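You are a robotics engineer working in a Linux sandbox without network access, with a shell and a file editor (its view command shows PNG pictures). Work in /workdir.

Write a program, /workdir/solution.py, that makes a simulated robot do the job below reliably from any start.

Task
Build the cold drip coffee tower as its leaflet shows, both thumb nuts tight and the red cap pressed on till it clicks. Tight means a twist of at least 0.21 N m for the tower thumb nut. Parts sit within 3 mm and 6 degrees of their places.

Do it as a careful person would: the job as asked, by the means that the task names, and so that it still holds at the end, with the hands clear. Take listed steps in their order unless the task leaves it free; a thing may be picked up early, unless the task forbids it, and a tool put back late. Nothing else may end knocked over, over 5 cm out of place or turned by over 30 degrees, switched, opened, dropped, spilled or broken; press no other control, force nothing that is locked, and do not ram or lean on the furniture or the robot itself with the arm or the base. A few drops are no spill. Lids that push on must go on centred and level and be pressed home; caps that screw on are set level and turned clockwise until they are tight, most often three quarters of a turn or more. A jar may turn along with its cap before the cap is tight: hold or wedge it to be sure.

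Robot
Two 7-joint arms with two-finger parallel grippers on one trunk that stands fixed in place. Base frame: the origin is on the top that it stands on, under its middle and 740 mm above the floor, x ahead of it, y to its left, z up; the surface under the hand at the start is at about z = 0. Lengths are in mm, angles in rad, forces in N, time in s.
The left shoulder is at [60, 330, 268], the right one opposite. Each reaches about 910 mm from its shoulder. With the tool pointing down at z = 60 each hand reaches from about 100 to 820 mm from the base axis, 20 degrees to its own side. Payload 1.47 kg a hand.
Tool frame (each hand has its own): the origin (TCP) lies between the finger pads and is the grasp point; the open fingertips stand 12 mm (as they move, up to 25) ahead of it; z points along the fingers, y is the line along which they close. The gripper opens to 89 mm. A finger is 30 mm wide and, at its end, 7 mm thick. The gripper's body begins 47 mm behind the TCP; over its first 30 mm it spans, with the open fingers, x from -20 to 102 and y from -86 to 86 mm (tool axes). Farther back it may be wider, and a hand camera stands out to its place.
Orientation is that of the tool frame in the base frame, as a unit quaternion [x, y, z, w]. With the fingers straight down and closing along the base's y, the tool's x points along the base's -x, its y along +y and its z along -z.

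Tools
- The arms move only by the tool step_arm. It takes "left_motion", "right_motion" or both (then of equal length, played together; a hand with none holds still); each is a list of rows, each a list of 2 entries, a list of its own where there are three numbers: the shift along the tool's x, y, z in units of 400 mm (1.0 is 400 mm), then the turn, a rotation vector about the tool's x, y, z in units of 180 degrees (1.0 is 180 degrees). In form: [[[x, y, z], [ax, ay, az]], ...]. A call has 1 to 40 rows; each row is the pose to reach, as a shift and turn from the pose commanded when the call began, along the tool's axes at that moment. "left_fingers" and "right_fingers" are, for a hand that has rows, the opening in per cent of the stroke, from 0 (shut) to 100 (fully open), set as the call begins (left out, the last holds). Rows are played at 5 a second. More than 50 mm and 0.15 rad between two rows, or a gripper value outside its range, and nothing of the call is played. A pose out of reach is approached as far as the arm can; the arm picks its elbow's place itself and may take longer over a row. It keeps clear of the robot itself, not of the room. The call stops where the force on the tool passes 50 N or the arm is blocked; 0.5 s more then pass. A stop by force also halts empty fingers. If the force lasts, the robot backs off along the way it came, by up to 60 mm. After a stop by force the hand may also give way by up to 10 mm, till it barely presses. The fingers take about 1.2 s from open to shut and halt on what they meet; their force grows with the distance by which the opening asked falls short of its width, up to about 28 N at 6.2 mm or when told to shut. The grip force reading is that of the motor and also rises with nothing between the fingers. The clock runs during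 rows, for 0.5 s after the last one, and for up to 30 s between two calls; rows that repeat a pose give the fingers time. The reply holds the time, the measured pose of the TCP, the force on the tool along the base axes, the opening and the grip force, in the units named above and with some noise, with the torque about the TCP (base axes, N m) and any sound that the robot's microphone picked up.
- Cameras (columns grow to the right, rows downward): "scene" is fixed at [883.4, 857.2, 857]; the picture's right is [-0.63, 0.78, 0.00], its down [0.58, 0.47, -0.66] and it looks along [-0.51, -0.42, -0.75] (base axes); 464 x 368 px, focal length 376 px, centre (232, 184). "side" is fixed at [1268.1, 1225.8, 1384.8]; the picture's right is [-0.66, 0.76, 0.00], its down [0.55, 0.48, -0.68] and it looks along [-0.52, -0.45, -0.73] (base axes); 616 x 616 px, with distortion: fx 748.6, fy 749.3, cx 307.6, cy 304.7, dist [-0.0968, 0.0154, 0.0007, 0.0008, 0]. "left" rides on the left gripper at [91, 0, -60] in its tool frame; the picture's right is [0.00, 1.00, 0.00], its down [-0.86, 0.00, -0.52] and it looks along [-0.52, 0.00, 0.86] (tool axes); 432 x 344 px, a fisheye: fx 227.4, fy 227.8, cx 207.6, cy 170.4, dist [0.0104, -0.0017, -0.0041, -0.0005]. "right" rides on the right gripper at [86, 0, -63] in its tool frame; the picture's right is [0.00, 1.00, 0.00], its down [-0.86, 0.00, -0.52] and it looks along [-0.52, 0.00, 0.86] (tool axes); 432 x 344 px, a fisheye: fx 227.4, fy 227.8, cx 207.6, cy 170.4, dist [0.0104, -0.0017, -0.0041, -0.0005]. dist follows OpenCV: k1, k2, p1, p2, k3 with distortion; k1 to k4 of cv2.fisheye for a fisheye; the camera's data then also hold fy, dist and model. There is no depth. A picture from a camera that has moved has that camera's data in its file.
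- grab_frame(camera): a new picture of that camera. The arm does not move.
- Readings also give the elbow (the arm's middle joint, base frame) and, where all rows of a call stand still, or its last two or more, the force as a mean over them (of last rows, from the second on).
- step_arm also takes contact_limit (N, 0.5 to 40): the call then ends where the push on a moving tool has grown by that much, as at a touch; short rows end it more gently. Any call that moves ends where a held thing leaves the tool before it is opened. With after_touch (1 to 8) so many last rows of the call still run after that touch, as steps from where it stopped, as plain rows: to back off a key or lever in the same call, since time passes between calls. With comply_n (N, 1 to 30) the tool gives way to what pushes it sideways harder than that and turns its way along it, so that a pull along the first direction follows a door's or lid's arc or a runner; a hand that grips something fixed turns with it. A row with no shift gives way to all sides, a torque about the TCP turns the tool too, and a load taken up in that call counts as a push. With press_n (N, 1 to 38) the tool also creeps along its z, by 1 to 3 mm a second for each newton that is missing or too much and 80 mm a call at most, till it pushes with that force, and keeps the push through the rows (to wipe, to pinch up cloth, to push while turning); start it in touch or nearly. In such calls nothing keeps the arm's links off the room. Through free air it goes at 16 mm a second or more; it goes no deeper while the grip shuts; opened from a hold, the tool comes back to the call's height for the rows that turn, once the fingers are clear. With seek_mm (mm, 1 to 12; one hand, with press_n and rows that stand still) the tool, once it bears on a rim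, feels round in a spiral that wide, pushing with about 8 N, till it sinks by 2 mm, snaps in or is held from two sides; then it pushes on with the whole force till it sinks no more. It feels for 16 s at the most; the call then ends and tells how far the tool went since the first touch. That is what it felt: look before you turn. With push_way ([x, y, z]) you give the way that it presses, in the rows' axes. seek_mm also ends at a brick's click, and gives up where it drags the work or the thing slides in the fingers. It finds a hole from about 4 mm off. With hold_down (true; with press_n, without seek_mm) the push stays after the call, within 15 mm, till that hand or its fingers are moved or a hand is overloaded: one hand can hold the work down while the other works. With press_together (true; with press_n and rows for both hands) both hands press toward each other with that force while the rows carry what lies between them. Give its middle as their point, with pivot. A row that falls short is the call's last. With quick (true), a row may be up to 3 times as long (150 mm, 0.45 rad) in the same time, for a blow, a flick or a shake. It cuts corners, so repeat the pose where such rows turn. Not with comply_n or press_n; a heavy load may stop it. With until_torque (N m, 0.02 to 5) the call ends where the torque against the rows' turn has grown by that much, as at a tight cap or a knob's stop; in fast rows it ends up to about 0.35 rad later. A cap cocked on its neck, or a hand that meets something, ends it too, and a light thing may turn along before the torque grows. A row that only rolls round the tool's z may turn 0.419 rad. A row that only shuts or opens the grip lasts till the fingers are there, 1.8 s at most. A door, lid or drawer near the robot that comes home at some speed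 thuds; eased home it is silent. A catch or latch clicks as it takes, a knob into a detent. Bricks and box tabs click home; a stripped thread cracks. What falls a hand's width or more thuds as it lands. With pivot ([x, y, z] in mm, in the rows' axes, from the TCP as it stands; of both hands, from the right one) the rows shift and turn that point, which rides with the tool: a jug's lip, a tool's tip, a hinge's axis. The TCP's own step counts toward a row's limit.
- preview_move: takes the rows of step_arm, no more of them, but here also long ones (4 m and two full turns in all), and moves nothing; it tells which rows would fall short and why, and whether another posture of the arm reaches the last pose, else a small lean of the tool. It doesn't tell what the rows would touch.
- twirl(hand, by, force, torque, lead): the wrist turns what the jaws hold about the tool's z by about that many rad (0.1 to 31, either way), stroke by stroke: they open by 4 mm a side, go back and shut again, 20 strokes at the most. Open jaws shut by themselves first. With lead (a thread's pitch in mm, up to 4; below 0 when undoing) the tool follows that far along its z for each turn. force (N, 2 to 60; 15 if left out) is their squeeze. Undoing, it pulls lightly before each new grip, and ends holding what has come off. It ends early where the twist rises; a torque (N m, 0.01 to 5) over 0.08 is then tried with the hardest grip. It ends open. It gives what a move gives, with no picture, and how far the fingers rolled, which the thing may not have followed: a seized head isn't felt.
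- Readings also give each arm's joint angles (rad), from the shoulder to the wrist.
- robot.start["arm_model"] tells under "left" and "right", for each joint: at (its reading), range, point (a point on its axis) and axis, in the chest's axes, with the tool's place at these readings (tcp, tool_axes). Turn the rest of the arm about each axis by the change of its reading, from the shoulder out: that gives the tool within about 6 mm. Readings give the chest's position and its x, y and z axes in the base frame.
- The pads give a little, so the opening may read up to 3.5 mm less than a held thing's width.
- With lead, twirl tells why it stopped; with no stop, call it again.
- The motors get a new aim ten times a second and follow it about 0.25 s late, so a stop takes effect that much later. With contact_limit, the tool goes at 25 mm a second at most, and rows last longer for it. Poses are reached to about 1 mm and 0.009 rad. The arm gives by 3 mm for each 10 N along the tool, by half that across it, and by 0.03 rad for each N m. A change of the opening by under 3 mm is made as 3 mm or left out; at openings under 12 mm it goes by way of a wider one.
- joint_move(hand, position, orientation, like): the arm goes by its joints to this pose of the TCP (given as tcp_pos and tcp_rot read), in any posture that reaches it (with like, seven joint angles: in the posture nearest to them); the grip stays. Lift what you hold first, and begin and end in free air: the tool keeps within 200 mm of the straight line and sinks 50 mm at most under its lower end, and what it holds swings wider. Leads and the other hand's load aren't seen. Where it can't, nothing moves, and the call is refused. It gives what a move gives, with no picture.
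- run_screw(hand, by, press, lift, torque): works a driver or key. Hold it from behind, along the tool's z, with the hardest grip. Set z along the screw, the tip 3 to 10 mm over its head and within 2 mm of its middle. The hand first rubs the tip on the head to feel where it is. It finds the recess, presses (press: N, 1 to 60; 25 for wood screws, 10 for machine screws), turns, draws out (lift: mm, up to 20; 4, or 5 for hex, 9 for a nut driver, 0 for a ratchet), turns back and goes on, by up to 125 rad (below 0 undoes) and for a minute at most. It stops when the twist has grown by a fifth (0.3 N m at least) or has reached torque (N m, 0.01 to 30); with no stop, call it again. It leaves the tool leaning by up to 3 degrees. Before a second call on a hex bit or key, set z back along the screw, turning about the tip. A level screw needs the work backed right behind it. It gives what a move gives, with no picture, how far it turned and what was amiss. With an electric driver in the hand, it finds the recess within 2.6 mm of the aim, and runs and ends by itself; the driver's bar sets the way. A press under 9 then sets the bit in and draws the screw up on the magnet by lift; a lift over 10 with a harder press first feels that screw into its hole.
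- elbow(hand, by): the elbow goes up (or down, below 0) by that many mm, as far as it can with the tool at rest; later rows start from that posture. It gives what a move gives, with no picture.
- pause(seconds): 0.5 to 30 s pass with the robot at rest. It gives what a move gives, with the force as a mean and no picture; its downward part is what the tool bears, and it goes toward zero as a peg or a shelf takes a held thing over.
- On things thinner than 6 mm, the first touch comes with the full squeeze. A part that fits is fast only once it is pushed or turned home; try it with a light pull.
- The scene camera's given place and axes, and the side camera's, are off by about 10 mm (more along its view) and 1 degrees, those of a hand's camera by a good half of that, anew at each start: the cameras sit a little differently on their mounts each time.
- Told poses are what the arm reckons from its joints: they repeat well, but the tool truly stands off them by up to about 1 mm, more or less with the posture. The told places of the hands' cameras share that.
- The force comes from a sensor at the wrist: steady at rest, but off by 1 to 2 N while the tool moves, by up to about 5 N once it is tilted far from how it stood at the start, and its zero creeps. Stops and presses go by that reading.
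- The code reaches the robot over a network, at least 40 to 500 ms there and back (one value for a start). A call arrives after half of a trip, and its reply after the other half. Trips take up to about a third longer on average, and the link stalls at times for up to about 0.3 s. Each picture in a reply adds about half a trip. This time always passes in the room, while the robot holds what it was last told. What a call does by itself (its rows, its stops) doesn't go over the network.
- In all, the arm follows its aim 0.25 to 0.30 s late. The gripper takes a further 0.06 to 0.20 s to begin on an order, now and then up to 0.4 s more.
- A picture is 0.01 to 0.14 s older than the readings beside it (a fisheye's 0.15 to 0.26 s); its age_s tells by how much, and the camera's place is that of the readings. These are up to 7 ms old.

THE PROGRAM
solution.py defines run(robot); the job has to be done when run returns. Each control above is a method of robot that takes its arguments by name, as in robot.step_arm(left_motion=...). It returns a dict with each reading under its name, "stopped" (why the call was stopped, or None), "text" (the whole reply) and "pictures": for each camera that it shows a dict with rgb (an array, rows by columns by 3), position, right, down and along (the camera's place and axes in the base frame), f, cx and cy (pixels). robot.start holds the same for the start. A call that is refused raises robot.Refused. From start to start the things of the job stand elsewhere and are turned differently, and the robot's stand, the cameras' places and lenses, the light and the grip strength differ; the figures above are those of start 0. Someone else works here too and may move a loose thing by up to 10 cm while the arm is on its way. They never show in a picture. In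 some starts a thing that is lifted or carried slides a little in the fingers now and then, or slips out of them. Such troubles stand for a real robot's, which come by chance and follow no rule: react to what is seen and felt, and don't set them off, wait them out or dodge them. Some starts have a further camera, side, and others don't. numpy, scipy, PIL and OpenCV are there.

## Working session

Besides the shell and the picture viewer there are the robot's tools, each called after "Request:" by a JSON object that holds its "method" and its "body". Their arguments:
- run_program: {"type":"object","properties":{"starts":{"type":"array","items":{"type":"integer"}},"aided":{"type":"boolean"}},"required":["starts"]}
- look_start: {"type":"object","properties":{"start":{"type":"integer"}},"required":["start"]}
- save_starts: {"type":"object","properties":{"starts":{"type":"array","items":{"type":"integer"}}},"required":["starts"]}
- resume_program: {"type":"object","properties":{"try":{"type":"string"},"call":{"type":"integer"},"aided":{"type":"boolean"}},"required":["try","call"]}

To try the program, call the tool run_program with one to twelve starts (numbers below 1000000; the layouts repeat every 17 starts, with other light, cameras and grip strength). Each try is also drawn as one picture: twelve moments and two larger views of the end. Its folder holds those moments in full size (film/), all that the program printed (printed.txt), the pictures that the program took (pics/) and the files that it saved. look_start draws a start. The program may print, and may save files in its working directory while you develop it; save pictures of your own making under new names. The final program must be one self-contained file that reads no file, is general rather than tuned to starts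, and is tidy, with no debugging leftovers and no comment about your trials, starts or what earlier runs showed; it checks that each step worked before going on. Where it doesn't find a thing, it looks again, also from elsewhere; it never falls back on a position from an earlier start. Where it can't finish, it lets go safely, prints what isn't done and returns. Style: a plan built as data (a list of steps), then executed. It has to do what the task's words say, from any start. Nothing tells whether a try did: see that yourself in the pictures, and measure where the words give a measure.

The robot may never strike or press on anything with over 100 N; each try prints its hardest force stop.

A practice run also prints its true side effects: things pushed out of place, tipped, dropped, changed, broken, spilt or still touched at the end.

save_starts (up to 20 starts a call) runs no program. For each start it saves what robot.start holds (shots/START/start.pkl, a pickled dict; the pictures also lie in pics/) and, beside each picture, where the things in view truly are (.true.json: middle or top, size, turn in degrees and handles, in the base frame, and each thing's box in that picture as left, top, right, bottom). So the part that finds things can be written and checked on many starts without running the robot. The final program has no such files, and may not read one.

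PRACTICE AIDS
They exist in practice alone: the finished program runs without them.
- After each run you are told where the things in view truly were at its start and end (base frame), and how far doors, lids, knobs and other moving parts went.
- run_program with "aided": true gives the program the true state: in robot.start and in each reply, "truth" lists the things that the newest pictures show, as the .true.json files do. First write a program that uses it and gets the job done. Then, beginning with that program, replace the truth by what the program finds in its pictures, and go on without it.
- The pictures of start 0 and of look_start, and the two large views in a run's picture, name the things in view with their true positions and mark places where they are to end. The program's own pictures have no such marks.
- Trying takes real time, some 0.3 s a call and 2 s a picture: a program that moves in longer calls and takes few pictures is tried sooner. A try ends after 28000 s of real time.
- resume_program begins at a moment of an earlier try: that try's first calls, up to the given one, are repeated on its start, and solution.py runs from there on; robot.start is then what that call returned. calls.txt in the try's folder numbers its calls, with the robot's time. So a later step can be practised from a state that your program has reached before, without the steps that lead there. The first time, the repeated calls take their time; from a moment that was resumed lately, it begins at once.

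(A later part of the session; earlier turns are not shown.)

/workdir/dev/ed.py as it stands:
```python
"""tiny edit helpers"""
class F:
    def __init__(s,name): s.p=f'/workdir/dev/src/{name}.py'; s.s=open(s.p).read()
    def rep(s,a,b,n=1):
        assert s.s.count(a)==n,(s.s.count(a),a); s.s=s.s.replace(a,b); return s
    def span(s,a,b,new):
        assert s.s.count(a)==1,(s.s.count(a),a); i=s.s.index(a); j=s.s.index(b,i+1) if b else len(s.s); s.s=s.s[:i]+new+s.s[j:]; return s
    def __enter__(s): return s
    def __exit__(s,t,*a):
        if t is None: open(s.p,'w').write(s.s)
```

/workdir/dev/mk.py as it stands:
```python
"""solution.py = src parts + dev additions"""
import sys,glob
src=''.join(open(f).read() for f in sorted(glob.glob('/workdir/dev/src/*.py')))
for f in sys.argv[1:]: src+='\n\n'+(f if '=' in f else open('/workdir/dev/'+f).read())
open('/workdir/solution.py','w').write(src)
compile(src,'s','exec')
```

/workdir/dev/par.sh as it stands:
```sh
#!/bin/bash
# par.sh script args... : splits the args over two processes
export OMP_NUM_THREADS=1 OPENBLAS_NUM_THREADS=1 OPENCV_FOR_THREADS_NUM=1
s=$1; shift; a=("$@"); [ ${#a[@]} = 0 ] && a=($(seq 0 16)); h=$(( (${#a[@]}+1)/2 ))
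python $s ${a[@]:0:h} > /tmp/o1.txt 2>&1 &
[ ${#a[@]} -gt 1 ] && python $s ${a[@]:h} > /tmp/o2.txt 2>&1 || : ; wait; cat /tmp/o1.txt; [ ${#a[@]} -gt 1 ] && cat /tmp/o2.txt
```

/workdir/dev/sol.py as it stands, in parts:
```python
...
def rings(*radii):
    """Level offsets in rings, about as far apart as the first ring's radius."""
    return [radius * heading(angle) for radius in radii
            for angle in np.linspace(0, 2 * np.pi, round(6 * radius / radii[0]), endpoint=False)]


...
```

```bash
cd /workdir/dev; PYTHONPATH=. python - <<'EOF'
from ed import F
with F('70_build') as f:
    f.span('SEARCH = [radius','ROOM_TO_TAKE, ROOM','SEARCH = rings(1.2, 2.3, 3.4)\n')
EOF
./par.sh fake3.py 9 10; cd ..; python dev/mk.py; cp solution.py dev/old/final_056.py; cp -r dev/src dev/old/src_056; md5sum solution.py; diff dev/old/final_049.py solution.py; awk 'length>130' solution.py | wc -l
```

```text
ok 9 [273. 402.] | 713s odd 0 cpu 18
ok 10 [194.   1.] | 718s odd 0 cpu 17
35150adbcfaec7471b8ad74a8a1a56c3  solution.py
54a55,60
> def rings(*radii):
>     """Level offsets in rings, about as far apart as the first ring's radius."""
>     return [radius * heading(angle) for radius in radii
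>             for angle in np.linspace(0, 2 * np.pi, round(6 * radius / radii[0]), endpoint=False)]
> 
> 
1634c1640
<         def fitted(pose):
---
>         def fitted(pose, stray=3, spans=(6, 4, 2.5, 1.5, 1.5)):
1636c1642
<             edges = fit([(view, whole)], {whole: np.array([3, 3, 0.5, 0, 0, 0.03])}, others, (6, 4, 2.5, 1.5, 1.5))
---
>             edges = fit([(view, whole)], {whole: np.array([stray, stray, 0.5, 0, 0, stray / 100])}, others, spans)
1639,1640c1645
<         score, pose = fitted(before)
<         if score < BORNE_OUT:
---
>         def guesses():
1644c1649,1655
<             score, pose = fitted(max(matches, key=lambda match: match[0])[1])
---
>             return [before, max(matches, key=lambda match: match[0])[1]] + [before.shifted(by) for by in rings(16, 32, 48)]
> 
>         score, pose = fitted(before)
>         for guess in guesses() if score < CONVINCING else []:
>             score, pose = max((score, pose), fitted(fitted(guess, 10, (14, 10, 6, 4))[1]), key=lambda each: each[0])
>             if score > CONVINCING:
>                 break
1672c1683
< SEARCH = [radius * heading(2 * np.pi * k / count) for radius, count in ((1.2, 6), (2.3, 10), (3.4, 14)) for k in range(count)]
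---
> SEARCH = rings(1.2, 2.3, 3.4)
1723c1734
< def side_grasps(part, leans):
---
> def side_grasps(kind, pose, leans):
1725,1727c1736,1738
<     grip = SIDE_GRIPS[part.kind]
<     point = part.pose(grip.height * UP) if part.pose.tilt < HEADLONG else part.pose.p * FLAT + 7 * UP
<     toward = angle_about(UP, heading(np.pi / 2), part.pose.R[:, 1])
---
>     grip = SIDE_GRIPS[kind]
>     point = pose(grip.height * UP) if pose.tilt < HEADLONG else pose.p * FLAT + 7 * UP
>     toward = angle_about(UP, heading(np.pi / 2), pose.R[:, 1])
1732c1743
<         found += [Grasp(part.pose.inv() @ grasp_at(corner + 15 * across, axes, grip.width).tool, grip.width, 10)
---
>         found += [Grasp(pose.inv() @ grasp_at(corner + 15 * across, axes, grip.width).tool, grip.width, 10)
1828c1839
<     def free_spots(self, part, arms):
---
>     def free_spots(self, part, arms, count=12):
1838c1849
<         return [upright(*spots[k], yaw) for k in order[room[order] > 20][:12]
---
>         return [upright(*spots[k], yaw) for k in order[room[order] > 20][:count]
1864a1876,1898
>     def side_pickers(self, part, pose, leans):
>         return list(itertools.islice(self.choices(part, pose, side_grasps(part.kind, pose, leans), ROOM_TO_TAKE), 6))
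> 
>     def righting(self, part, pose):
>         """An errand that gives a fallen part at a pose a quarter turn toward upright, or None."""
>         tilt = SIDE_TILTS[part.kind] * (pose.tilt > HEADLONG)
>         pickers = self.side_pickers(part, pose, (0.8, 1.0, 0.6))
>         spots = self.free_spots(part, [pickers[0][0]], 6) if pickers else []
>         errands = (self.removal(part, [spot @ resting(part.kind, tilt, yaw) for yaw in YAWS], pickers) for spot in spots)
>         return next(filter(None, errands), None)
> 
>     def relaying(self, part):
>         """An errand that lays a fallen part down, as it is, at another place where it can be righted; or None."""
>         tilt = np.pi if part.pose.tilt > HEADLONG else SIDE_TILTS[part.kind]
>         pickers = self.side_pickers(part, part.pose, (0, 0.35, -0.35, 0.7, -0.7))
>         spots = self.free_spots(part, [pickers[0][0]], 30) if pickers else []
>         for spot, skew in itertools.product(spots, (0, 0.7, -0.7, 1.5, -1.5, np.pi)):
>             place = spot @ resting(part.kind, tilt, pickers[0][0].bearing(spot.p) + np.pi + skew)
>             errand = np.linalg.norm(spot.p - spot_under(part)) > 30 and self.removal(part, [place], pickers)
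>             if errand and self.righting(part, place):
>                 return errand
>         return None
> 
1866,1878c1900,1906
<         """Gives a fallen part a quarter turn toward upright, or else lays it down where and how that is easier."""
<         side = SIDE_TILTS[part.kind]
<         tilts = (side, np.pi) if part.pose.tilt > HEADLONG else (0, side)
<         for tilt, leans in zip(tilts, ((0.8, 1.0, 0.6), (0, 0.35, -0.35))):
<             pickers = list(itertools.islice(self.choices(part, part.pose, side_grasps(part, leans), ROOM_TO_TAKE), 6))
<             for spot in self.free_spots(part, [pickers[0][0]])[:6] if pickers else []:
<                 yaws = pickers[0][0].bearing(spot.p) + np.pi + np.arange(-2, 3) * 0.4 if tilt == tilts[1] else YAWS
<                 errand = self.removal(part, [spot @ resting(part.kind, tilt, yaw) for yaw in yaws], pickers)
<                 if errand:
<                     self.take(part, errand)
<                     self.set_down(errand.arm, errand.place)
<                     return self.scout.forget(part)
<         raise Cramped(f"no arm can stand the {part.kind} up")
---
>         """Brings a fallen part one step nearer to standing upright, and leaves it to be found anew."""
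>         errand = self.righting(part, part.pose) or self.relaying(part)
>         if not errand:
>             raise Cramped(f"no arm can stand the {part.kind} up")
>         self.take(part, errand)
>         self.set_down(errand.arm, errand.place)
>         self.scout.forget(part)
2046c2074
<         """Turns a nut on stroke by stroke, briskly till near the end of its way; tells whether it has taken the twist."""
---
>         """Turns a nut on stroke by stroke, slowly so that the tool keeps on its axis; tells whether it took the twist."""
2052,2053c2080,2081
<         for turned in np.arange(0, way + 12, stroke):
<             arm.expect(start, arm.glide_through([arm.aim] * 2 + rolled(arm.aim, -roll_of(start, arm.aim), 0.4), opening))
---
>         for _ in np.arange(0, way + 12, stroke):
>             arm.expect(start, arm.glide_through([arm.aim] * 2 + rolled(arm.aim, -roll_of(start, arm.aim), 0.3), opening))
2058c2086
<             arm.glide_through(rolled(start, stroke, 0.4 if turned + stroke < way - 5 else 0.15, LEAD), until_torque=0.12)
---
>             arm.glide_through(rolled(start, stroke, 0.15, LEAD), until_torque=0.12)
0
```

```bash
cd /workdir && md5sum solution.py dev/old/final_056.py && wc solution.py && ls runs | tail -5
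```

```text
35150adbcfaec7471b8ad74a8a1a56c3  solution.py
35150adbcfaec7471b8ad74a8a1a56c3  dev/old/final_056.py
  2310  13813 111609 solution.py
051_start332
052_start332
053_start332
054_start332
055_start332
```

Request:
{"method": "run_program", "body": {"starts": [335,336,337,338,339,340,341,342,343,344,345,346]}}

```text
start 335: the program ran to its end; ended at 1065 s after 608 calls; force stops 0; side effects: none; picture: runs/056_start335/film.png
truly, at the start (base frame, mm): drip tower base middle [240.0, 285.0, 106.0], turned 84.0 degrees; amber carafe middle [229.0, -101.0, 33.0], turned 85.0 degrees; tower shelf middle [68.0, 153.0, 6.0], turned 88.0 degrees; white filter cup middle [172.0, -8.0, 27.0], turned -19.0 degrees; stemmed sieve middle [398.0, 4.0, 32.0], turned 164.0 degrees; black drip spreader middle [271.0, -188.0, 8.0], turned 96.0 degrees; brass post sleeve middle [214.0, 58.0, 33.0], turned 67.0 degrees; brass post sleeve middle [90.0, 462.0, 33.0], turned -138.0 degrees; tower shelf middle [181.0, 624.0, 6.0], turned -110.0 degrees; clear water jar middle [363.0, 282.0, 34.0], turned -82.0 degrees; drip valve middle [440.0, 389.0, 44.0], turned 152.0 degrees; wooden jar lid middle [215.0, 460.0, 8.0], turned -94.0 degrees; tower thumb nut middle [210.0, 118.0, 8.0], turned 165.0 degrees; tower thumb nut middle [397.0, 596.0, 8.0], turned 118.0 degrees; red valve cap middle [391.0, 454.0, 8.0], turned -97.0 degrees
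truly, at the end (base frame, mm): drip tower base middle [240.0, 285.0, 106.0], turned 84.0 degrees; amber carafe middle [240.0, 285.0, 53.0], turned 169.0 degrees; tower shelf middle [240.0, 285.0, 112.0], turned -96.0 degrees; white filter cup middle [240.0, 284.0, 119.0], turned -9.0 degrees; stemmed sieve middle [239.0, 284.0, 128.0], turned -158.0 degrees; black drip spreader middle [240.0, 284.0, 147.0], turned 150.0 degrees; brass post sleeve middle [232.0, 215.0, 151.0], turned 76.0 degrees; brass post sleeve middle [247.0, 355.0, 151.0], turned 156.0 degrees; tower shelf middle [239.0, 285.0, 190.0], turned -96.0 degrees; clear water jar middle [240.0, 285.0, 212.0], turned -87.0 degrees; drip valve middle [240.0, 285.0, 226.0], turned 132.0 degrees; wooden jar lid middle [239.0, 285.0, 248.0], turned -130.0 degrees; tower thumb nut middle [233.0, 215.0, 203.0], turned 138.0 degrees; tower thumb nut middle [246.0, 354.0, 203.0], turned 46.0 degrees; red valve cap middle [240.0, 285.0, 270.0], turned -133.0 degrees
The tower is built.

start 336: the program ran to its end; ended at 1002 s after 566 calls; force stops 0; side effects: none; picture: runs/056_start336/film.png
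truly, at the start (base frame, mm): drip tower base middle [406.0, 297.0, 106.0], turned -90.0 degrees; amber carafe middle [394.0, -118.0, 33.0], turned 157.0 degrees; tower shelf middle [195.0, 49.0, 6.0], turned -116.0 degrees; white filter cup middle [477.0, 130.0, 27.0], turned 8.0 degrees; stemmed sieve middle [340.0, -36.0, 32.0], turned 46.0 degrees; black drip spreader middle [466.0, -5.0, 8.0], turned -61.0 degrees; brass post sleeve middle [288.0, 254.0, 33.0], turned 56.0 degrees; brass post sleeve middle [404.0, 558.0, 33.0], turned 24.0 degrees; tower shelf middle [286.0, 672.0, 6.0], turned -112.0 degrees; clear water jar middle [222.0, 339.0, 34.0], turned -114.0 degrees; drip valve middle [506.0, 464.0, 44.0], turned -89.0 degrees; wooden jar lid middle [290.0, 495.0, 8.0], turned -56.0 degrees; tower thumb nut middle [506.0, 283.0, 8.0], turned -123.0 degrees; tower thumb nut middle [466.0, 613.0, 8.0], turned 132.0 degrees; red valve cap middle [441.0, 691.0, 8.0], turned -74.0 degrees
truly, at the end (base frame, mm): drip tower base middle [406.0, 297.0, 106.0], turned -90.0 degrees; amber carafe middle [407.0, 297.0, 53.0], turned -155.0 degrees; tower shelf middle [407.0, 298.0, 112.0], turned -91.0 degrees; white filter cup middle [407.0, 297.0, 119.0], turned 68.0 degrees; stemmed sieve middle [406.0, 298.0, 128.0], turned 121.0 degrees; black drip spreader middle [407.0, 297.0, 147.0], turned -31.0 degrees; brass post sleeve middle [405.0, 228.0, 151.0], turned 73.0 degrees; brass post sleeve middle [406.0, 367.0, 151.0], turned -7.0 degrees; tower shelf middle [407.0, 298.0, 190.0], turned -91.0 degrees; clear water jar middle [406.0, 298.0, 212.0], turned -144.0 degrees; drip valve middle [407.0, 298.0, 226.0], turned -149.0 degrees; wooden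 jar lid middle [406.0, 297.0, 248.0], turned -101.0 degrees; tower thumb nut middle [406.0, 227.0, 203.0], turned -69.0 degrees; tower thumb nut middle [407.0, 367.0, 203.0], turned 99.0 degrees; red valve cap middle [407.0, 298.0, 270.0], turned -107.0 degrees; cold drip tower leaflet middle [43.0, 659.0, 133.0], turned 91.0 degrees
set the shelf: the shelf slipped out of the fingers
The tower is built.

start 337: the program ran to its end; ended at 1243 s after 612 calls; force stops 0; side effects: none; picture: runs/056_start337/film.png
truly, at the start (base frame, mm): drip tower base middle [286.0, 296.0, 106.0], turned 17.0 degrees; amber carafe middle [479.0, 339.0, 33.0], turned -106.0 degrees; tower shelf middle [257.0, 147.0, 6.0], turned -6.0 degrees; white filter cup middle [410.0, 98.0, 27.0], turned 175.0 degrees; stemmed sieve middle [321.0, -17.0, 32.0], turned -93.0 degrees; black drip spreader middle [350.0, -139.0, 8.0], turned 124.0 degrees; brass post sleeve middle [472.0, 595.0, 33.0], turned 78.0 degrees; brass post sleeve middle [358.0, 711.0, 33.0], turned -62.0 degrees; tower shelf middle [211.0, 601.0, 6.0], turned 88.0 degrees; clear water jar middle [514.0, 213.0, 34.0], turned -66.0 degrees; drip valve middle [281.0, 464.0, 44.0], turned 55.0 degrees; wooden jar lid middle [393.0, 631.0, 8.0], turned 138.0 degrees; tower thumb nut middle [205.0, 9.0, 8.0], turned 17.0 degrees; tower thumb nut middle [521.0, 518.0, 8.0], turned -125.0 degrees; red valve cap middle [440.0, 442.0, 8.0], turned -27.0 degrees; cold drip tower leaflet middle [31.0, 684.0, 133.0], turned 89.0 degrees
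truly, at the end (base frame, mm): drip tower base middle [286.0, 295.0, 106.0], turned 17.0 degrees; amber carafe middle [286.0, 295.0, 53.0], turned -104.0 degrees; tower shelf middle [286.0, 296.0, 112.0], turned 16.0 degrees; white filter cup middle [287.0, 295.0, 119.0], turned 162.0 degrees; stemmed sieve middle [287.0, 295.0, 128.0], turned -76.0 degrees; black drip spreader middle [287.0, 295.0, 147.0], turned 141.0 degrees; brass post sleeve middle [219.0, 275.0, 151.0], turned 139.0 degrees; brass post sleeve middle [353.0, 316.0, 151.0], turned -126.0 degrees; tower shelf middle [286.0, 296.0, 190.0], turned 16.0 degrees; clear water jar middle [286.0, 295.0, 212.0], turned -127.0 degrees; drip valve middle [287.0, 295.0, 226.0], turned -34.0 degrees; wooden jar lid middle [286.0, 295.0, 248.0], turned 79.0 degrees; tower thumb nut middle [219.0, 275.0, 203.0], turned 72.0 degrees; tower thumb nut middle [353.0, 316.0, 203.0], turned -152.0 degrees; red valve cap middle [287.0, 295.0, 270.0], turned -85.0 degrees; cold drip tower leaflet middle [31.0, 684.0, 133.0], turned 89.0 degrees
set the jar: the jar is not where it was
The tower is built.

start 338: the program ran to its end; ended at 1172 s after 612 calls; force stops 0; side effects: none; picture: runs/056_start338/film.png
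truly, at the start (base frame, mm): drip tower base middle [291.0, 283.0, 106.0], turned -12.0 degrees; amber carafe middle [539.0, 377.0, 33.0], turned 75.0 degrees; tower shelf middle [147.0, 19.0, 6.0], turned 96.0 degrees; white filter cup middle [493.0, 6.0, 27.0], turned 150.0 degrees; stemmed sieve middle [466.0, 292.0, 32.0], turned 15.0 degrees; black drip spreader middle [371.0, 147.0, 8.0], turned -18.0 degrees; brass post sleeve middle [366.0, 499.0, 33.0], turned -132.0 degrees; brass post sleeve middle [480.0, 456.0, 33.0], turned 110.0 degrees; tower shelf middle [227.0, 493.0, 6.0], turned -100.0 degrees; clear water jar middle [464.0, 522.0, 34.0], turned 172.0 degrees; drip valve middle [399.0, 708.0, 44.0], turned 127.0 degrees; wooden jar lid middle [493.0, 649.0, 8.0], turned 44.0 degrees; tower thumb nut middle [330.0, 54.0, 8.0], turned 23.0 degrees; tower thumb nut middle [334.0, 589.0, 8.0], turned 139.0 degrees; red valve cap middle [317.0, 393.0, 8.0], turned 115.0 degrees
truly, at the end (base frame, mm): drip tower base middle [291.0, 283.0, 106.0], turned -13.0 degrees; amber carafe middle [291.0, 284.0, 53.0], turned 17.0 degrees; tower shelf middle [291.0, 283.0, 190.0], turned -13.0 degrees; white filter cup middle [292.0, 283.0, 119.0], turned 152.0 degrees; stemmed sieve middle [291.0, 284.0, 128.0], turned 33.0 degrees; black drip spreader middle [292.0, 283.0, 147.0], turned -16.0 degrees; brass post sleeve middle [359.0, 268.0, 151.0], turned -179.0 degrees; brass post sleeve middle [223.0, 298.0, 151.0], turned -141.0 degrees; tower shelf middle [291.0, 283.0, 112.0], turned 167.0 degrees; clear water jar middle [290.0, 283.0, 212.0], turned 84.0 degrees; drip valve middle [291.0, 283.0, 226.0], turned 54.0 degrees; wooden jar lid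 middle [291.0, 284.0, 248.0], turned -29.0 degrees; tower thumb nut middle [359.0, 268.0, 203.0], turned 52.0 degrees; tower thumb nut middle [223.0, 299.0, 203.0], turned 31.0 degrees; red valve cap middle [291.0, 283.0, 270.0], turned 72.0 degrees
set the sieve: the sieve is not where it was
The tower is built.

start 339: the program ran to its end; ended at 1279 s after 655 calls; force stops 0; side effects: none; picture: runs/056_start339/film.png
truly, at the start (base frame, mm): drip tower base middle [244.0, 301.0, 106.0], turned -80.0 degrees; amber carafe middle [494.0, 345.0, 33.0], turned -90.0 degrees; tower shelf middle [218.0, 19.0, 6.0], turned -110.0 degrees; white filter cup middle [426.0, 207.0, 27.0], turned 38.0 degrees; stemmed sieve middle [455.0, 100.0, 32.0], turned -122.0 degrees; black drip spreader middle [347.0, 99.0, 8.0], turned 26.0 degrees; brass post sleeve middle [540.0, 68.0, 33.0], turned 136.0 degrees; brass post sleeve middle [505.0, 545.0, 33.0], turned 56.0 degrees; tower shelf middle [346.0, 713.0, 6.0], turned 130.0 degrees; clear water jar middle [414.0, 545.0, 34.0], turned 94.0 degrees; drip valve middle [322.0, 515.0, 44.0], turned 117.0 degrees; wooden jar lid middle [415.0, 309.0, 8.0], turned -168.0 degrees; tower thumb nut middle [513.0, 265.0, 8.0], turned 77.0 degrees; tower thumb nut middle [387.0, 426.0, 8.0], turned -83.0 degrees; red valve cap middle [522.0, 432.0, 8.0], turned 19.0 degrees; cold drip tower leaflet middle [27.0, 636.0, 133.0], turned 88.0 degrees
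truly, at the end (base frame, mm): drip tower base middle [245.0, 301.0, 106.0], turned -80.0 degrees; amber carafe middle [245.0, 301.0, 53.0], turned -80.0 degrees; tower shelf middle [245.0, 301.0, 112.0], turned -81.0 degrees; white filter cup middle [244.0, 301.0, 119.0], turned 77.0 degrees; stemmed sieve middle [244.0, 300.0, 128.0], turned -97.0 degrees; black drip spreader middle [245.0, 301.0, 147.0], turned 51.0 degrees; brass post sleeve middle [233.0, 370.0, 151.0], turned 166.0 degrees; brass post sleeve middle [257.0, 232.0, 151.0], turned -24.0 degrees; tower shelf middle [244.0, 301.0, 190.0], turned 99.0 degrees; clear water jar middle [245.0, 300.0, 212.0], turned 58.0 degrees; drip valve middle [244.0, 300.0, 226.0], turned 36.0 degrees; wooden jar lid middle [245.0, 301.0, 248.0], turned -68.0 degrees; tower thumb nut middle [233.0, 370.0, 203.0], turned 124.0 degrees; tower thumb nut middle [256.0, 232.0, 203.0], turned -110.0 degrees; red valve cap middle [244.0, 300.0, 270.0], turned 104.0 degrees; cold drip tower leaflet middle [27.0, 636.0, 133.0], turned 88.0 degrees
set the nut on the other post: the nut is not where it was
The tower is built.

start 340: the program ran to its end; ended at 1025 s after 547 calls; force stops 0; side effects: none; picture: runs/056_start340/film.png
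truly, at the start (base frame, mm): drip tower base middle [332.0, 394.0, 106.0], turned 113.0 degrees; amber carafe middle [526.0, 121.0, 33.0], turned -77.0 degrees; tower shelf middle [122.0, 128.0, 6.0], turned -69.0 degrees; white filter cup middle [356.0, 179.0, 27.0], turned -52.0 degrees; stemmed sieve middle [410.0, 70.0, 32.0], turned 134.0 degrees; black drip spreader middle [474.0, -14.0, 8.0], turned 166.0 degrees; brass post sleeve middle [485.0, 339.0, 33.0], turned -158.0 degrees; brass post sleeve middle [469.0, 421.0, 33.0], turned 81.0 degrees; tower shelf middle [308.0, 728.0, 6.0], turned -123.0 degrees; clear water jar middle [475.0, 244.0, 34.0], turned 179.0 degrees; drip valve middle [488.0, 466.0, 44.0], turned 81.0 degrees; wooden jar lid middle [425.0, 576.0, 8.0], turned -65.0 degrees; tower thumb nut middle [207.0, 317.0, 8.0], turned 106.0 degrees; tower thumb nut middle [554.0, 406.0, 8.0], turned 29.0 degrees; red valve cap middle [454.0, 715.0, 8.0], turned 127.0 degrees
truly, at the end (base frame, mm): drip tower base middle [332.0, 394.0, 106.0], turned 113.0 degrees; amber carafe middle [332.0, 394.0, 53.0], turned -39.0 degrees; tower shelf middle [331.0, 394.0, 190.0], turned -67.0 degrees; white filter cup middle [332.0, 394.0, 119.0], turned -15.0 degrees; stemmed sieve middle [332.0, 394.0, 128.0], turned -174.0 degrees; black drip spreader middle [332.0, 394.0, 147.0], turned -141.0 degrees; brass post sleeve middle [304.0, 458.0, 151.0], turned -136.0 degrees; brass post sleeve middle [359.0, 329.0, 151.0], turned 75.0 degrees; tower shelf middle [332.0, 394.0, 112.0], turned -68.0 degrees; clear water jar middle [332.0, 394.0, 212.0], turned -158.0 degrees; drip valve middle [332.0, 394.0, 226.0], turned 73.0 degrees; wooden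 jar lid middle [332.0, 395.0, 248.0], turned -117.0 degrees; tower thumb nut middle [359.0, 329.0, 203.0], turned 94.0 degrees; tower thumb nut middle [305.0, 458.0, 203.0], turned 45.0 degrees; red valve cap middle [332.0, 394.0, 270.0], turned 91.0 degrees
set the sieve: the sieve is not where it was
The tower is built.

start 341: the program ran to its end; ended at 956 s after 487 calls; force stops 0; side effects: none; picture: runs/056_start341/film.png
truly, at the start (base frame, mm): drip tower base middle [350.0, 310.0, 106.0], turned -87.0 degrees; amber carafe middle [235.0, 379.0, 33.0], turned 177.0 degrees; tower shelf middle [289.0, 96.0, 6.0], turned 78.0 degrees; white filter cup middle [464.0, -2.0, 27.0], turned -77.0 degrees; stemmed sieve middle [375.0, -57.0, 32.0], turned 177.0 degrees; black drip spreader middle [505.0, 241.0, 8.0], turned -123.0 degrees; brass post sleeve middle [492.0, 568.0, 33.0], turned 162.0 degrees; brass post sleeve middle [385.0, 84.0, 33.0], turned 103.0 degrees; tower shelf middle [240.0, 563.0, 6.0], turned -75.0 degrees; clear water jar middle [427.0, 491.0, 34.0], turned -112.0 degrees; drip valve middle [463.0, 405.0, 44.0], turned -148.0 degrees; wooden jar lid middle [425.0, 724.0, 8.0], turned -95.0 degrees; tower thumb nut middle [162.0, 276.0, 8.0], turned -110.0 degrees; tower thumb nut middle [529.0, 425.0, 8.0], turned -178.0 degrees; red valve cap middle [395.0, 624.0, 8.0], turned 122.0 degrees
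truly, at the end (base frame, mm): drip tower base middle [350.0, 310.0, 106.0], turned -88.0 degrees; amber carafe middle [351.0, 310.0, 53.0], turned 164.0 degrees; tower shelf middle [350.0, 310.0, 112.0], turned -88.0 degrees; white filter cup middle [350.0, 309.0, 119.0], turned -45.0 degrees; stemmed sieve middle [350.0, 311.0, 128.0], turned -137.0 degrees; black drip spreader middle [350.0, 309.0, 147.0], turned -91.0 degrees; brass post sleeve middle [346.0, 380.0, 151.0], turned 144.0 degrees; brass post sleeve middle [352.0, 240.0, 151.0], turned 122.0 degrees; tower shelf middle [350.0, 310.0, 190.0], turned -87.0 degrees; clear water jar middle [350.0, 309.0, 212.0], turned -139.0 degrees; drip valve middle [350.0, 309.0, 226.0], turned -161.0 degrees; wooden jar lid middle [350.0, 308.0, 248.0], turned -160.0 degrees; tower thumb nut middle [353.0, 240.0, 203.0], turned -125.0 degrees; tower thumb nut middle [347.0, 380.0, 203.0], turned 103.0 degrees; red valve cap middle [350.0, 309.0, 270.0], turned 68.0 degrees
The tower is built.

start 342: the program ran to its end; ended at 1383 s after 666 calls; force stops 0; side effects: none; picture: runs/056_start342/film.png
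truly, at the start (base frame, mm): drip tower base middle [303.0, 314.0, 106.0], turned 91.0 degrees; amber carafe middle [469.0, 355.0, 33.0], turned 87.0 degrees; tower shelf middle [509.0, 41.0, 6.0], turned 87.0 degrees; white filter cup middle [471.0, 232.0, 27.0], turned -121.0 degrees; stemmed sieve middle [169.0, 302.0, 32.0], turned 168.0 degrees; black drip spreader middle [386.0, -53.0, 8.0], turned -170.0 degrees; brass post sleeve middle [202.0, 219.0, 33.0], turned 166.0 degrees; brass post sleeve middle [206.0, 405.0, 33.0], turned -25.0 degrees; tower shelf middle [285.0, 566.0, 6.0], turned 175.0 degrees; clear water jar middle [435.0, 517.0, 34.0], turned 140.0 degrees; drip valve middle [537.0, 316.0, 44.0], turned 130.0 degrees; wooden jar lid middle [504.0, 778.0, 8.0], turned -63.0 degrees; tower thumb nut middle [413.0, 64.0, 8.0], turned -153.0 degrees; tower thumb nut middle [297.0, 706.0, 8.0], turned -56.0 degrees; red valve cap middle [373.0, 704.0, 8.0], turned -156.0 degrees; cold drip tower leaflet middle [36.0, 652.0, 133.0], turned 100.0 degrees
truly, at the end (base frame, mm): drip tower base middle [303.0, 314.0, 106.0], turned 91.0 degrees; amber carafe middle [303.0, 314.0, 53.0], turned 13.0 degrees; tower shelf middle [303.0, 314.0, 190.0], turned 90.0 degrees; white filter cup middle [303.0, 314.0, 119.0], turned -151.0 degrees; stemmed sieve middle [302.0, 315.0, 128.0], turned 154.0 degrees; black drip spreader middle [303.0, 314.0, 147.0], turned -153.0 degrees; brass post sleeve middle [301.0, 384.0, 151.0], turned -141.0 degrees; brass post sleeve middle [303.0, 244.0, 151.0], turned -54.0 degrees; tower shelf middle [302.0, 314.0, 112.0], turned 90.0 degrees; clear water jar middle [303.0, 314.0, 212.0], turned 81.0 degrees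; drip valve middle [303.0, 314.0, 226.0], turned 176.0 degrees; wooden jar lid middle [303.0, 314.0, 248.0], turned -152.0 degrees; tower thumb nut middle [303.0, 244.0, 203.0], turned -128.0 degrees; tower thumb nut middle [302.0, 384.0, 203.0], turned -139.0 degrees; red valve cap middle [303.0, 314.0, 270.0], turned -170.0 degrees; cold drip tower leaflet middle [36.0, 652.0, 133.0], turned 100.0 degrees
set the cup: the cup is not where it was
The tower is built.

start 343: the program ran to its end; ended at 1142 s after 593 calls; force stops 0; side effects: none; picture: runs/056_start343/film.png
truly, at the start (base frame, mm): drip tower base middle [273.0, 326.0, 106.0], turned -75.0 degrees; amber carafe middle [255.0, 32.0, 33.0], turned -116.0 degrees; tower shelf middle [128.0, 131.0, 6.0], turned -178.0 degrees; white filter cup middle [101.0, -48.0, 27.0], turned -142.0 degrees; stemmed sieve middle [190.0, -66.0, 32.0], turned -8.0 degrees; black drip spreader middle [407.0, -37.0, 8.0], turned 167.0 degrees; brass post sleeve middle [338.0, -109.0, 33.0], turned 160.0 degrees; brass post sleeve middle [403.0, 138.0, 33.0], turned 127.0 degrees; tower shelf middle [512.0, 213.0, 6.0], turned 60.0 degrees; clear water jar middle [705.0, 365.0, 34.0], turned -87.0 degrees; drip valve middle [771.0, 407.0, 44.0], turned 118.0 degrees; wooden jar lid middle [669.0, 574.0, 8.0], turned -128.0 degrees; tower thumb nut middle [432.0, 50.0, 8.0], turned -110.0 degrees; tower thumb nut middle [472.0, 424.0, 8.0], turned 31.0 degrees; red valve cap middle [583.0, 137.0, 8.0], turned -73.0 degrees; cold drip tower leaflet middle [421.0, 658.0, 133.0], turned 44.0 degrees
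truly, at the end (base frame, mm): drip tower base middle [273.0, 327.0, 106.0], turned -75.0 degrees; amber carafe middle [274.0, 327.0, 53.0], turned -56.0 degrees; tower shelf middle [273.0, 327.0, 112.0], turned -75.0 degrees; white filter cup middle [274.0, 327.0, 119.0], turned -37.0 degrees; stemmed sieve middle [274.0, 326.0, 128.0], turned 87.0 degrees; black drip spreader middle [274.0, 326.0, 147.0], turned -133.0 degrees; brass post sleeve middle [254.0, 394.0, 151.0], turned -112.0 degrees; brass post sleeve middle [291.0, 259.0, 151.0], turned 172.0 degrees; tower shelf middle [273.0, 326.0, 190.0], turned 105.0 degrees; clear water jar middle [273.0, 326.0, 212.0], turned -72.0 degrees; drip valve middle [274.0, 327.0, 226.0], turned -107.0 degrees; wooden jar lid middle [274.0, 326.0, 248.0], turned -127.0 degrees; tower thumb nut middle [255.0, 394.0, 203.0], turned -30.0 degrees; tower thumb nut middle [291.0, 259.0, 203.0], turned -3.0 degrees; red valve cap middle [274.0, 327.0, 270.0], turned -28.0 degrees; cold drip tower leaflet middle [421.0, 658.0, 133.0], turned 44.0 degrees
The tower is built.

start 344: the program ran to its end; ended at 1661 s after 968 calls; force stops 0; side effects: none; picture: runs/056_start344/film.png
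truly, at the start (base frame, mm): drip tower base middle [263.0, 292.0, 106.0], turned -156.0 degrees; amber carafe middle [213.0, 444.0, 33.0], turned -164.0 degrees; tower shelf middle [123.0, 122.0, 6.0], turned -173.0 degrees; white filter cup middle [284.0, 37.0, 27.0], turned -81.0 degrees; stemmed sieve middle [450.0, 364.0, 32.0], turned -34.0 degrees; black drip spreader middle [411.0, 60.0, 8.0], turned -88.0 degrees; brass post sleeve middle [494.0, 526.0, 33.0], turned 75.0 degrees; brass post sleeve middle [481.0, 634.0, 33.0], turned -55.0 degrees; tower shelf middle [328.0, 595.0, 6.0], turned -5.0 degrees; clear water jar middle [486.0, 211.0, 34.0], turned -164.0 degrees; drip valve middle [261.0, 714.0, 44.0], turned 40.0 degrees; wooden jar lid middle [521.0, 753.0, 8.0], turned -156.0 degrees; tower thumb nut middle [332.0, 152.0, 8.0], turned 179.0 degrees; tower thumb nut middle [517.0, 466.0, 8.0], turned 147.0 degrees; red valve cap middle [265.0, 520.0, 8.0], turned 141.0 degrees; cold drip tower leaflet middle [58.0, 730.0, 133.0], turned 95.0 degrees
truly, at the end (base frame, mm): drip tower base middle [263.0, 293.0, 106.0], turned -156.0 degrees; amber carafe middle [263.0, 292.0, 53.0], turned 175.0 degrees; tower shelf middle [263.0, 293.0, 112.0], turned -156.0 degrees; white filter cup middle [262.0, 293.0, 119.0], turned -72.0 degrees; stemmed sieve middle [262.0, 293.0, 128.0], turned -85.0 degrees; black drip spreader middle [263.0, 292.0, 147.0], turned -93.0 degrees; brass post sleeve middle [199.0, 264.0, 151.0], turned 0.0 degrees; brass post sleeve middle [327.0, 321.0, 151.0], turned -135.0 degrees; tower shelf middle [263.0, 293.0, 190.0], turned -156.0 degrees; clear water jar middle [263.0, 293.0, 212.0], turned -165.0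 degrees; drip valve middle [263.0, 292.0, 226.0], turned 141.0 degrees; wooden jar lid middle [262.0, 292.0, 248.0], turned 128.0 degrees; tower thumb nut middle [199.0, 264.0, 203.0], turned -177.0 degrees; tower thumb nut middle [326.0, 321.0, 203.0], turned 105.0 degrees; red valve cap middle [263.0, 292.0, 270.0], turned 60.0 degrees; cold drip tower leaflet middle [58.0, 730.0, 133.0], turned 95.0 degrees
set the spreader: the spreader is not where it was
set the valve: the valve slipped out of the fingers
set the valve: the valve slipped out of the fingers
set the valve: the valve slipped out of the fingers
set the valve: the valve has slid in the fingers
The tower is built.

start 345: the program ran to its end; ended at 1176 s after 656 calls; force stops 0; side effects: none; picture: runs/056_start345/film.png
truly, at the start (base frame, mm): drip tower base middle [313.0, 115.0, 106.0], turned -175.0 degrees; amber carafe middle [364.0, 0.0, 33.0], turned 177.0 degrees; tower shelf middle [217.0, -191.0, 6.0], turned -93.0 degrees; white filter cup middle [138.0, -46.0, 27.0], turned 96.0 degrees; stemmed sieve middle [330.0, -94.0, 32.0], turned 165.0 degrees; black drip spreader middle [333.0, -226.0, 8.0], turned 170.0 degrees; brass post sleeve middle [303.0, 316.0, 33.0], turned 77.0 degrees; brass post sleeve middle [304.0, -9.0, 33.0], turned 171.0 degrees; tower shelf middle [245.0, 461.0, 6.0], turned -103.0 degrees; clear water jar middle [147.0, 48.0, 34.0], turned 56.0 degrees; drip valve middle [190.0, 588.0, 44.0], turned -4.0 degrees; wooden jar lid middle [150.0, 234.0, 8.0], turned -110.0 degrees; tower thumb nut middle [312.0, -294.0, 8.0], turned -1.0 degrees; tower thumb nut middle [54.0, 181.0, 8.0], turned 123.0 degrees; red valve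 cap middle [375.0, 438.0, 8.0], turned 144.0 degrees
truly, at the end (base frame, mm): drip tower base middle [313.0, 116.0, 106.0], turned -175.0 degrees; amber carafe middle [313.0, 115.0, 53.0], turned 137.0 degrees; tower shelf middle [313.0, 115.0, 112.0], turned -176.0 degrees; white filter cup middle [313.0, 115.0, 119.0], turned 131.0 degrees; stemmed sieve middle [314.0, 115.0, 128.0], turned -176.0 degrees; black drip spreader middle [313.0, 115.0, 147.0], turned -141.0 degrees; brass post sleeve middle [383.0, 121.0, 151.0], turned 44.0 degrees; brass post sleeve middle [243.0, 110.0, 151.0], turned -153.0 degrees; tower shelf middle [314.0, 116.0, 190.0], turned -176.0 degrees; clear water jar middle [314.0, 116.0, 212.0], turned 91.0 degrees; drip valve middle [314.0, 115.0, 226.0], turned -105.0 degrees; wooden jar lid middle [314.0, 115.0, 248.0], turned 14.0 degrees; tower thumb nut middle [383.0, 121.0, 203.0], turned 27.0 degrees; tower thumb nut middle [243.0, 110.0, 203.0], turned 166.0 degrees; red valve cap middle [314.0, 115.0, 270.0], turned 89.0 degrees
set the sleeve on one post: the sleeve slipped out of the fingers
set the sleeve on the other post: the sleeve slipped out of the fingers
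set the jar: the jar is not where it was
The tower is built.

start 346: the program ran to its end; ended at 1264 s after 634 calls; force stops 0; side effects: none; picture: runs/056_start346/film.png
truly, at the start (base frame, mm): drip tower base middle [267.0, 394.0, 106.0], turned -9.0 degrees; amber carafe middle [379.0, 143.0, 33.0], turned 176.0 degrees; tower shelf middle [88.0, 187.0, 6.0], turned 147.0 degrees; white filter cup middle [521.0, 60.0, 27.0], turned 17.0 degrees; stemmed sieve middle [417.0, 272.0, 32.0], turned 159.0 degrees; black drip spreader middle [279.0, 180.0, 8.0], turned -4.0 degrees; brass post sleeve middle [341.0, 258.0, 33.0], turned 20.0 degrees; brass post sleeve middle [454.0, 568.0, 33.0], turned -66.0 degrees; tower shelf middle [311.0, 564.0, 6.0], turned -154.0 degrees; clear water jar middle [287.0, 707.0, 34.0], turned -104.0 degrees; drip valve middle [396.0, 752.0, 44.0], turned -170.0 degrees; wooden jar lid middle [473.0, 698.0, 8.0], turned -81.0 degrees; tower thumb nut middle [387.0, 69.0, 8.0], turned 102.0 degrees; tower thumb nut middle [439.0, 393.0, 8.0], turned -140.0 degrees; red valve cap middle [522.0, 420.0, 8.0], turned -32.0 degrees
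truly, at the end (base frame, mm): drip tower base middle [268.0, 395.0, 106.0], turned -9.0 degrees; amber carafe middle [268.0, 395.0, 53.0], turned -133.0 degrees; tower shelf middle [268.0, 395.0, 190.0], turned -9.0 degrees; white filter cup middle [268.0, 395.0, 119.0], turned 158.0 degrees; stemmed sieve middle [268.0, 395.0, 128.0], turned -165.0 degrees; black drip spreader middle [269.0, 395.0, 147.0], turned 62.0 degrees; brass post sleeve middle [337.0, 385.0, 151.0], turned 41.0 degrees; brass post sleeve middle [199.0, 405.0, 151.0], turned 105.0 degrees; tower shelf middle [267.0, 396.0, 112.0], turned -9.0 degrees; clear water jar middle [268.0, 395.0, 212.0], turned -113.0 degrees; drip valve middle [269.0, 395.0, 226.0], turned -164.0 degrees; wooden jar lid middle [269.0, 395.0, 248.0], turned -72.0 degrees; tower thumb nut middle [198.0, 405.0, 203.0], turned 177.0 degrees; tower thumb nut middle [337.0, 384.0, 203.0], turned -122.0 degrees; red valve cap middle [269.0, 395.0, 270.0], turned 8.0 degrees
set the shelf: the shelf slipped out of the fingers
The tower is built.
```

View /workdir/runs/056_start344/film.png

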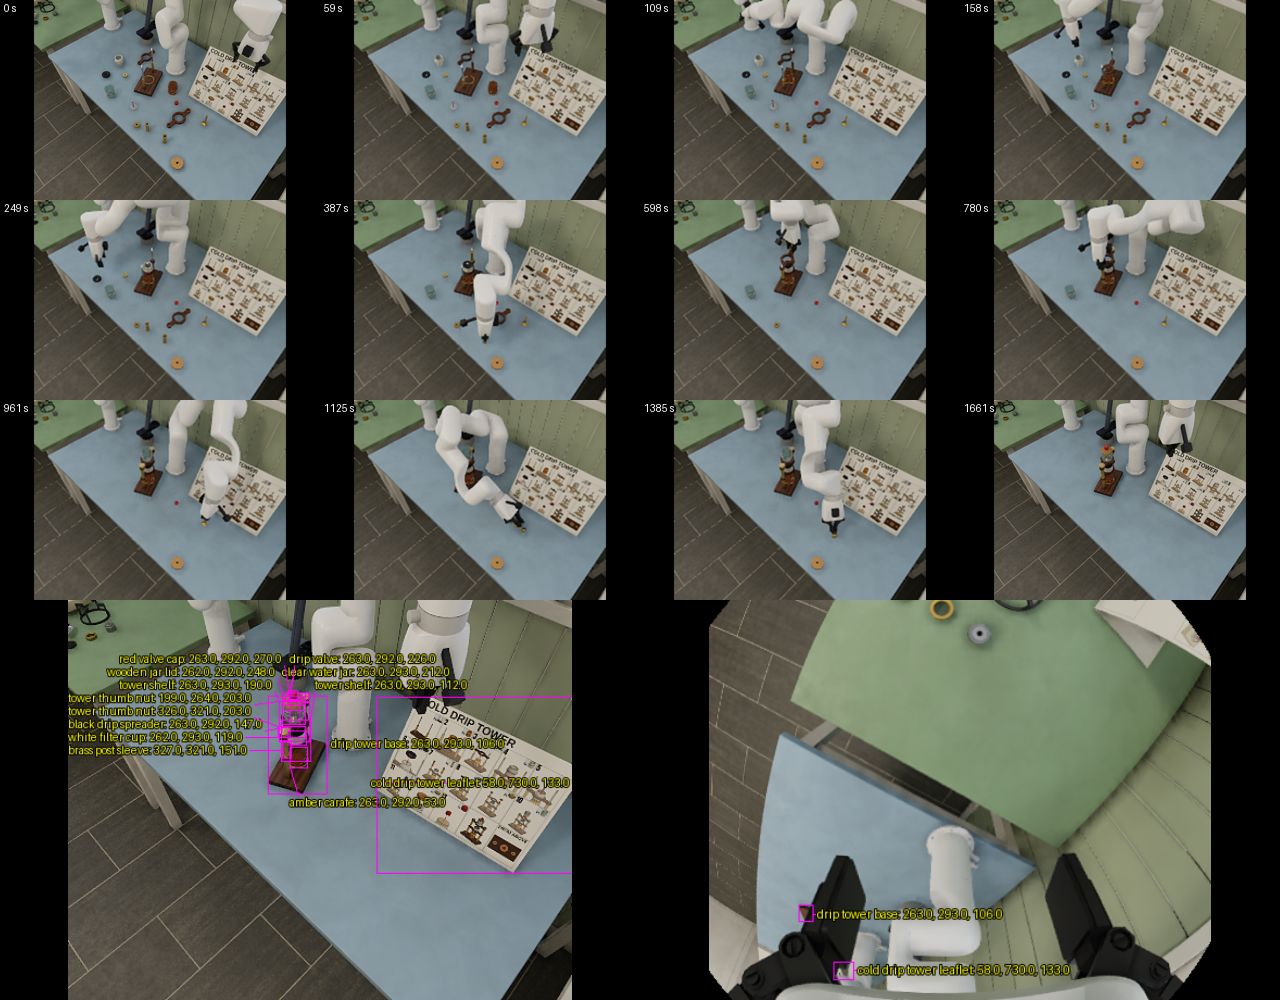

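```bash
cd /workdir && ls runs/056_start344 && head -5 runs/056_start344/calls.txt && cat runs/056_start344/printed.txt | head -30; grep -c . runs/056_start344/calls.txt; grep -n "until_torque\|twirl" runs/056_start344/calls.txt | cut -c1-300 | tail -30
```

```text
calls.txt
film
film.png
pics
printed.txt
solution.py
1 2.3 s joint_move
2 4.6 s joint_move
3 6.9 s joint_move
4 9.3 s joint_move
5 10.4 s pause
set the spreader: the spreader is not where it was
set the valve: the valve slipped out of the fingers
set the valve: the valve slipped out of the fingers
set the valve: the valve slipped out of the fingers
set the valve: the valve has slid in the fingers
The tower is built.
968
```

```bash
cd /workdir && cat dev/devrun.py | head -80; echo ------; cat dev/rec.py | head -80; echo -----; ls runs | grep 031; tail -12 runs/031_*/printed.txt | cut -c1-260 | head -60
```

```text
np.set_printoptions(precision=1, suppress=True, linewidth=200)
_run=run; _carry=Builder.carry_out; STOP=None; SKIP=set(); _R=[None]; _B=[None]
def note(*a): open('notes.txt','a').write(' '.join(map(str,a))+'\n')
_KEY={'base':'base','carafe':'carafe','shelf':'shelf','cup':'cup','sieve':'sieve','spreader':'spreader','sleeve':'sleeve','nut':'nut','jar':'water jar','valve':'drip valve','lid':'lid','cap':'cap'}
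def true_of(kind,p):
    for n,k,r in _R[0].log[::-1]:
        if n=='grab_frame':
            T=[t for t in r.get('truth',[]) if t['name'].endswith(_KEY[kind])]
            if not T: return '(no truth)'
            t=min(T,key=lambda t:np.linalg.norm(np.r_[t['centre'][:2],t['foot_top_z'][0]]-p)); return f"err {p-np.r_[t['centre'][:2],t['foot_top_z'][0]]} true z {t['foot_top_z'][0]} tilt {t['tilt']}"
def _dump(tag,**k):
    B=_B[0].bench; P=lambda p:None if p is None else (p.p,p.R)
    with open('looks.pkl','ab') as f: pickle.dump(dict(tag=tag,n=_R[0].n,tower=[(t.kind,P(t.pose)) for t in B.tower],loose=[(t.kind,P(t.pose)) for t in B.loose],furniture=[(t.kind,P(t.pose)) for t in B.furniture],top=B.top,room=B.room,missing=list(B.missing),arms=[dict(mount=P(a.mount.pose),paint=a.mount.paint,hold=P(a.hold),load=a.load and B.loose.index(a.load) if a.load in B.loose else None,rest=a.rest) for a in B.arms],**k),f)
def _wrap(cls,name,say):
    f=getattr(cls,name)
    def g(self,*a,**k):
        if name in('inspect','sight_load','confirm','sight'): _dump(name)
        r=f(self,*a,**k); note('  ',_R[0].n,name,*say(self,r,*a)); return r
    setattr(cls,name,g)
_wrap(Builder,'inspect',lambda s,r,arm,part,*a:(part.kind,round(float(r[0]),2),'seen-thought',r[1].p-part.pose.p,true_of(part.kind,r[1].p)))
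_wrap(Hands,'sight_load',lambda s,r,arm,*a:(round(float(r),2),'hold',arm.hold.p,'tilt',round(np.degrees(arm.load.pose.tilt),1),true_of(arm.load.kind,arm.load.pose.p)))
_wrap(Hands,'confirm',lambda s,r,arm,part:(arm.side,true_of(part.kind,part.pose.p)))
_wrap(Hands,'sight',lambda s,r,arm,step:('place-base',r.p-s.place_of(step).p,'base',true_of('base',s.bench.base.pose.p)))
_wrap(Hands,'lower',lambda s,r,arm,*a:(round(float(r),1),'F',arm.read('contact_force')))
_wrap(Hands,'carry',lambda s,r,arm,*a:(arm.side,np.round(arm.q,1)))
def _co(self,step):
    R=self.bench.link.robot; _B[0]=self
    if STOP and str(step).startswith(STOP): raise Trouble('dev stop')
    note(f'== {R.n} {self.bench.link.reading["time_s"]:.0f}s {step}'); _dump('step',step=str(step))
    if step.kind in SKIP: return
    try: return _carry(self,step)
    except Trouble as e:
        print('GAVE UP',step,e)
        raise
        SKIP.update({'cup':['sieve','spreader'],'jar':['valve','lid','cap'],'valve':['cap'],'cap':['cap']}.get(step.kind,[]))
        if step.kind=='nut' and step.action=='set': SKIP.add('nut')
        self.empty_hands()
Builder.carry_out=_co
_print=print
def print(*a,**k):
    note('PRINT',_R[0].n,*a); _print(f'[{_R[0].n}]',*[str(x)[:170] for x in a],**k)
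    if 'slipped' in str(a):
        _R[0].pause(seconds=3)
        for c in ('scene','left'): _R[0].grab_frame(camera=c)
def run(robot):
    _R[0]=Rec(robot)
    _run(_R[0])
------
import pickle, time as _time
REPLAY=None
class Rec:
    """development recorder; with REPLAY=(run folder, call) it feeds the logged replies first"""
    def __init__(s, robot):
        s._r=robot; s.Refused=robot.Refused; s.old=[]; s.start=robot.start
        if REPLAY:
            log=[]
            with open(f'/workdir/runs/{REPLAY[0]}/log.pkl','rb') as f:
                while len(log)<=REPLAY[1]: log.append(pickle.load(f))
            s.start=log[0][2]; s.old=log[1:]
        s.log=[]; s.f=open('log.pkl','wb'); s.add(('start',{},s.start))
    def add(s,e): s.log.append((e[0],None,{'truth':e[2].get('truth',[])})); pickle.dump(e,s.f); s.f.flush()
    def __getattr__(s,name):
        f=getattr(s._r,name)
        def g(**kw):
            if s.old:
                n,k,r=s.old.pop(0)
                assert n==name,(n,name,len(s.log))
                if not s.old: print('---- live from here',flush=True)
            else:
                try: r=f(**kw)
                except s.Refused as e: r={'refused':str(e)}
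            s.add((name,kw,r))
            if 'refused' in r: raise s.Refused(r['refused'])
            return r
        return g
    @property
    def n(s): return len(s.log)-1
-----
031_start206
031_start207
031_start231
031_start233
031_start235
031_start238
031_start240
031_start242
031_start245
031_start247tail: option used in invalid context -- 1
```

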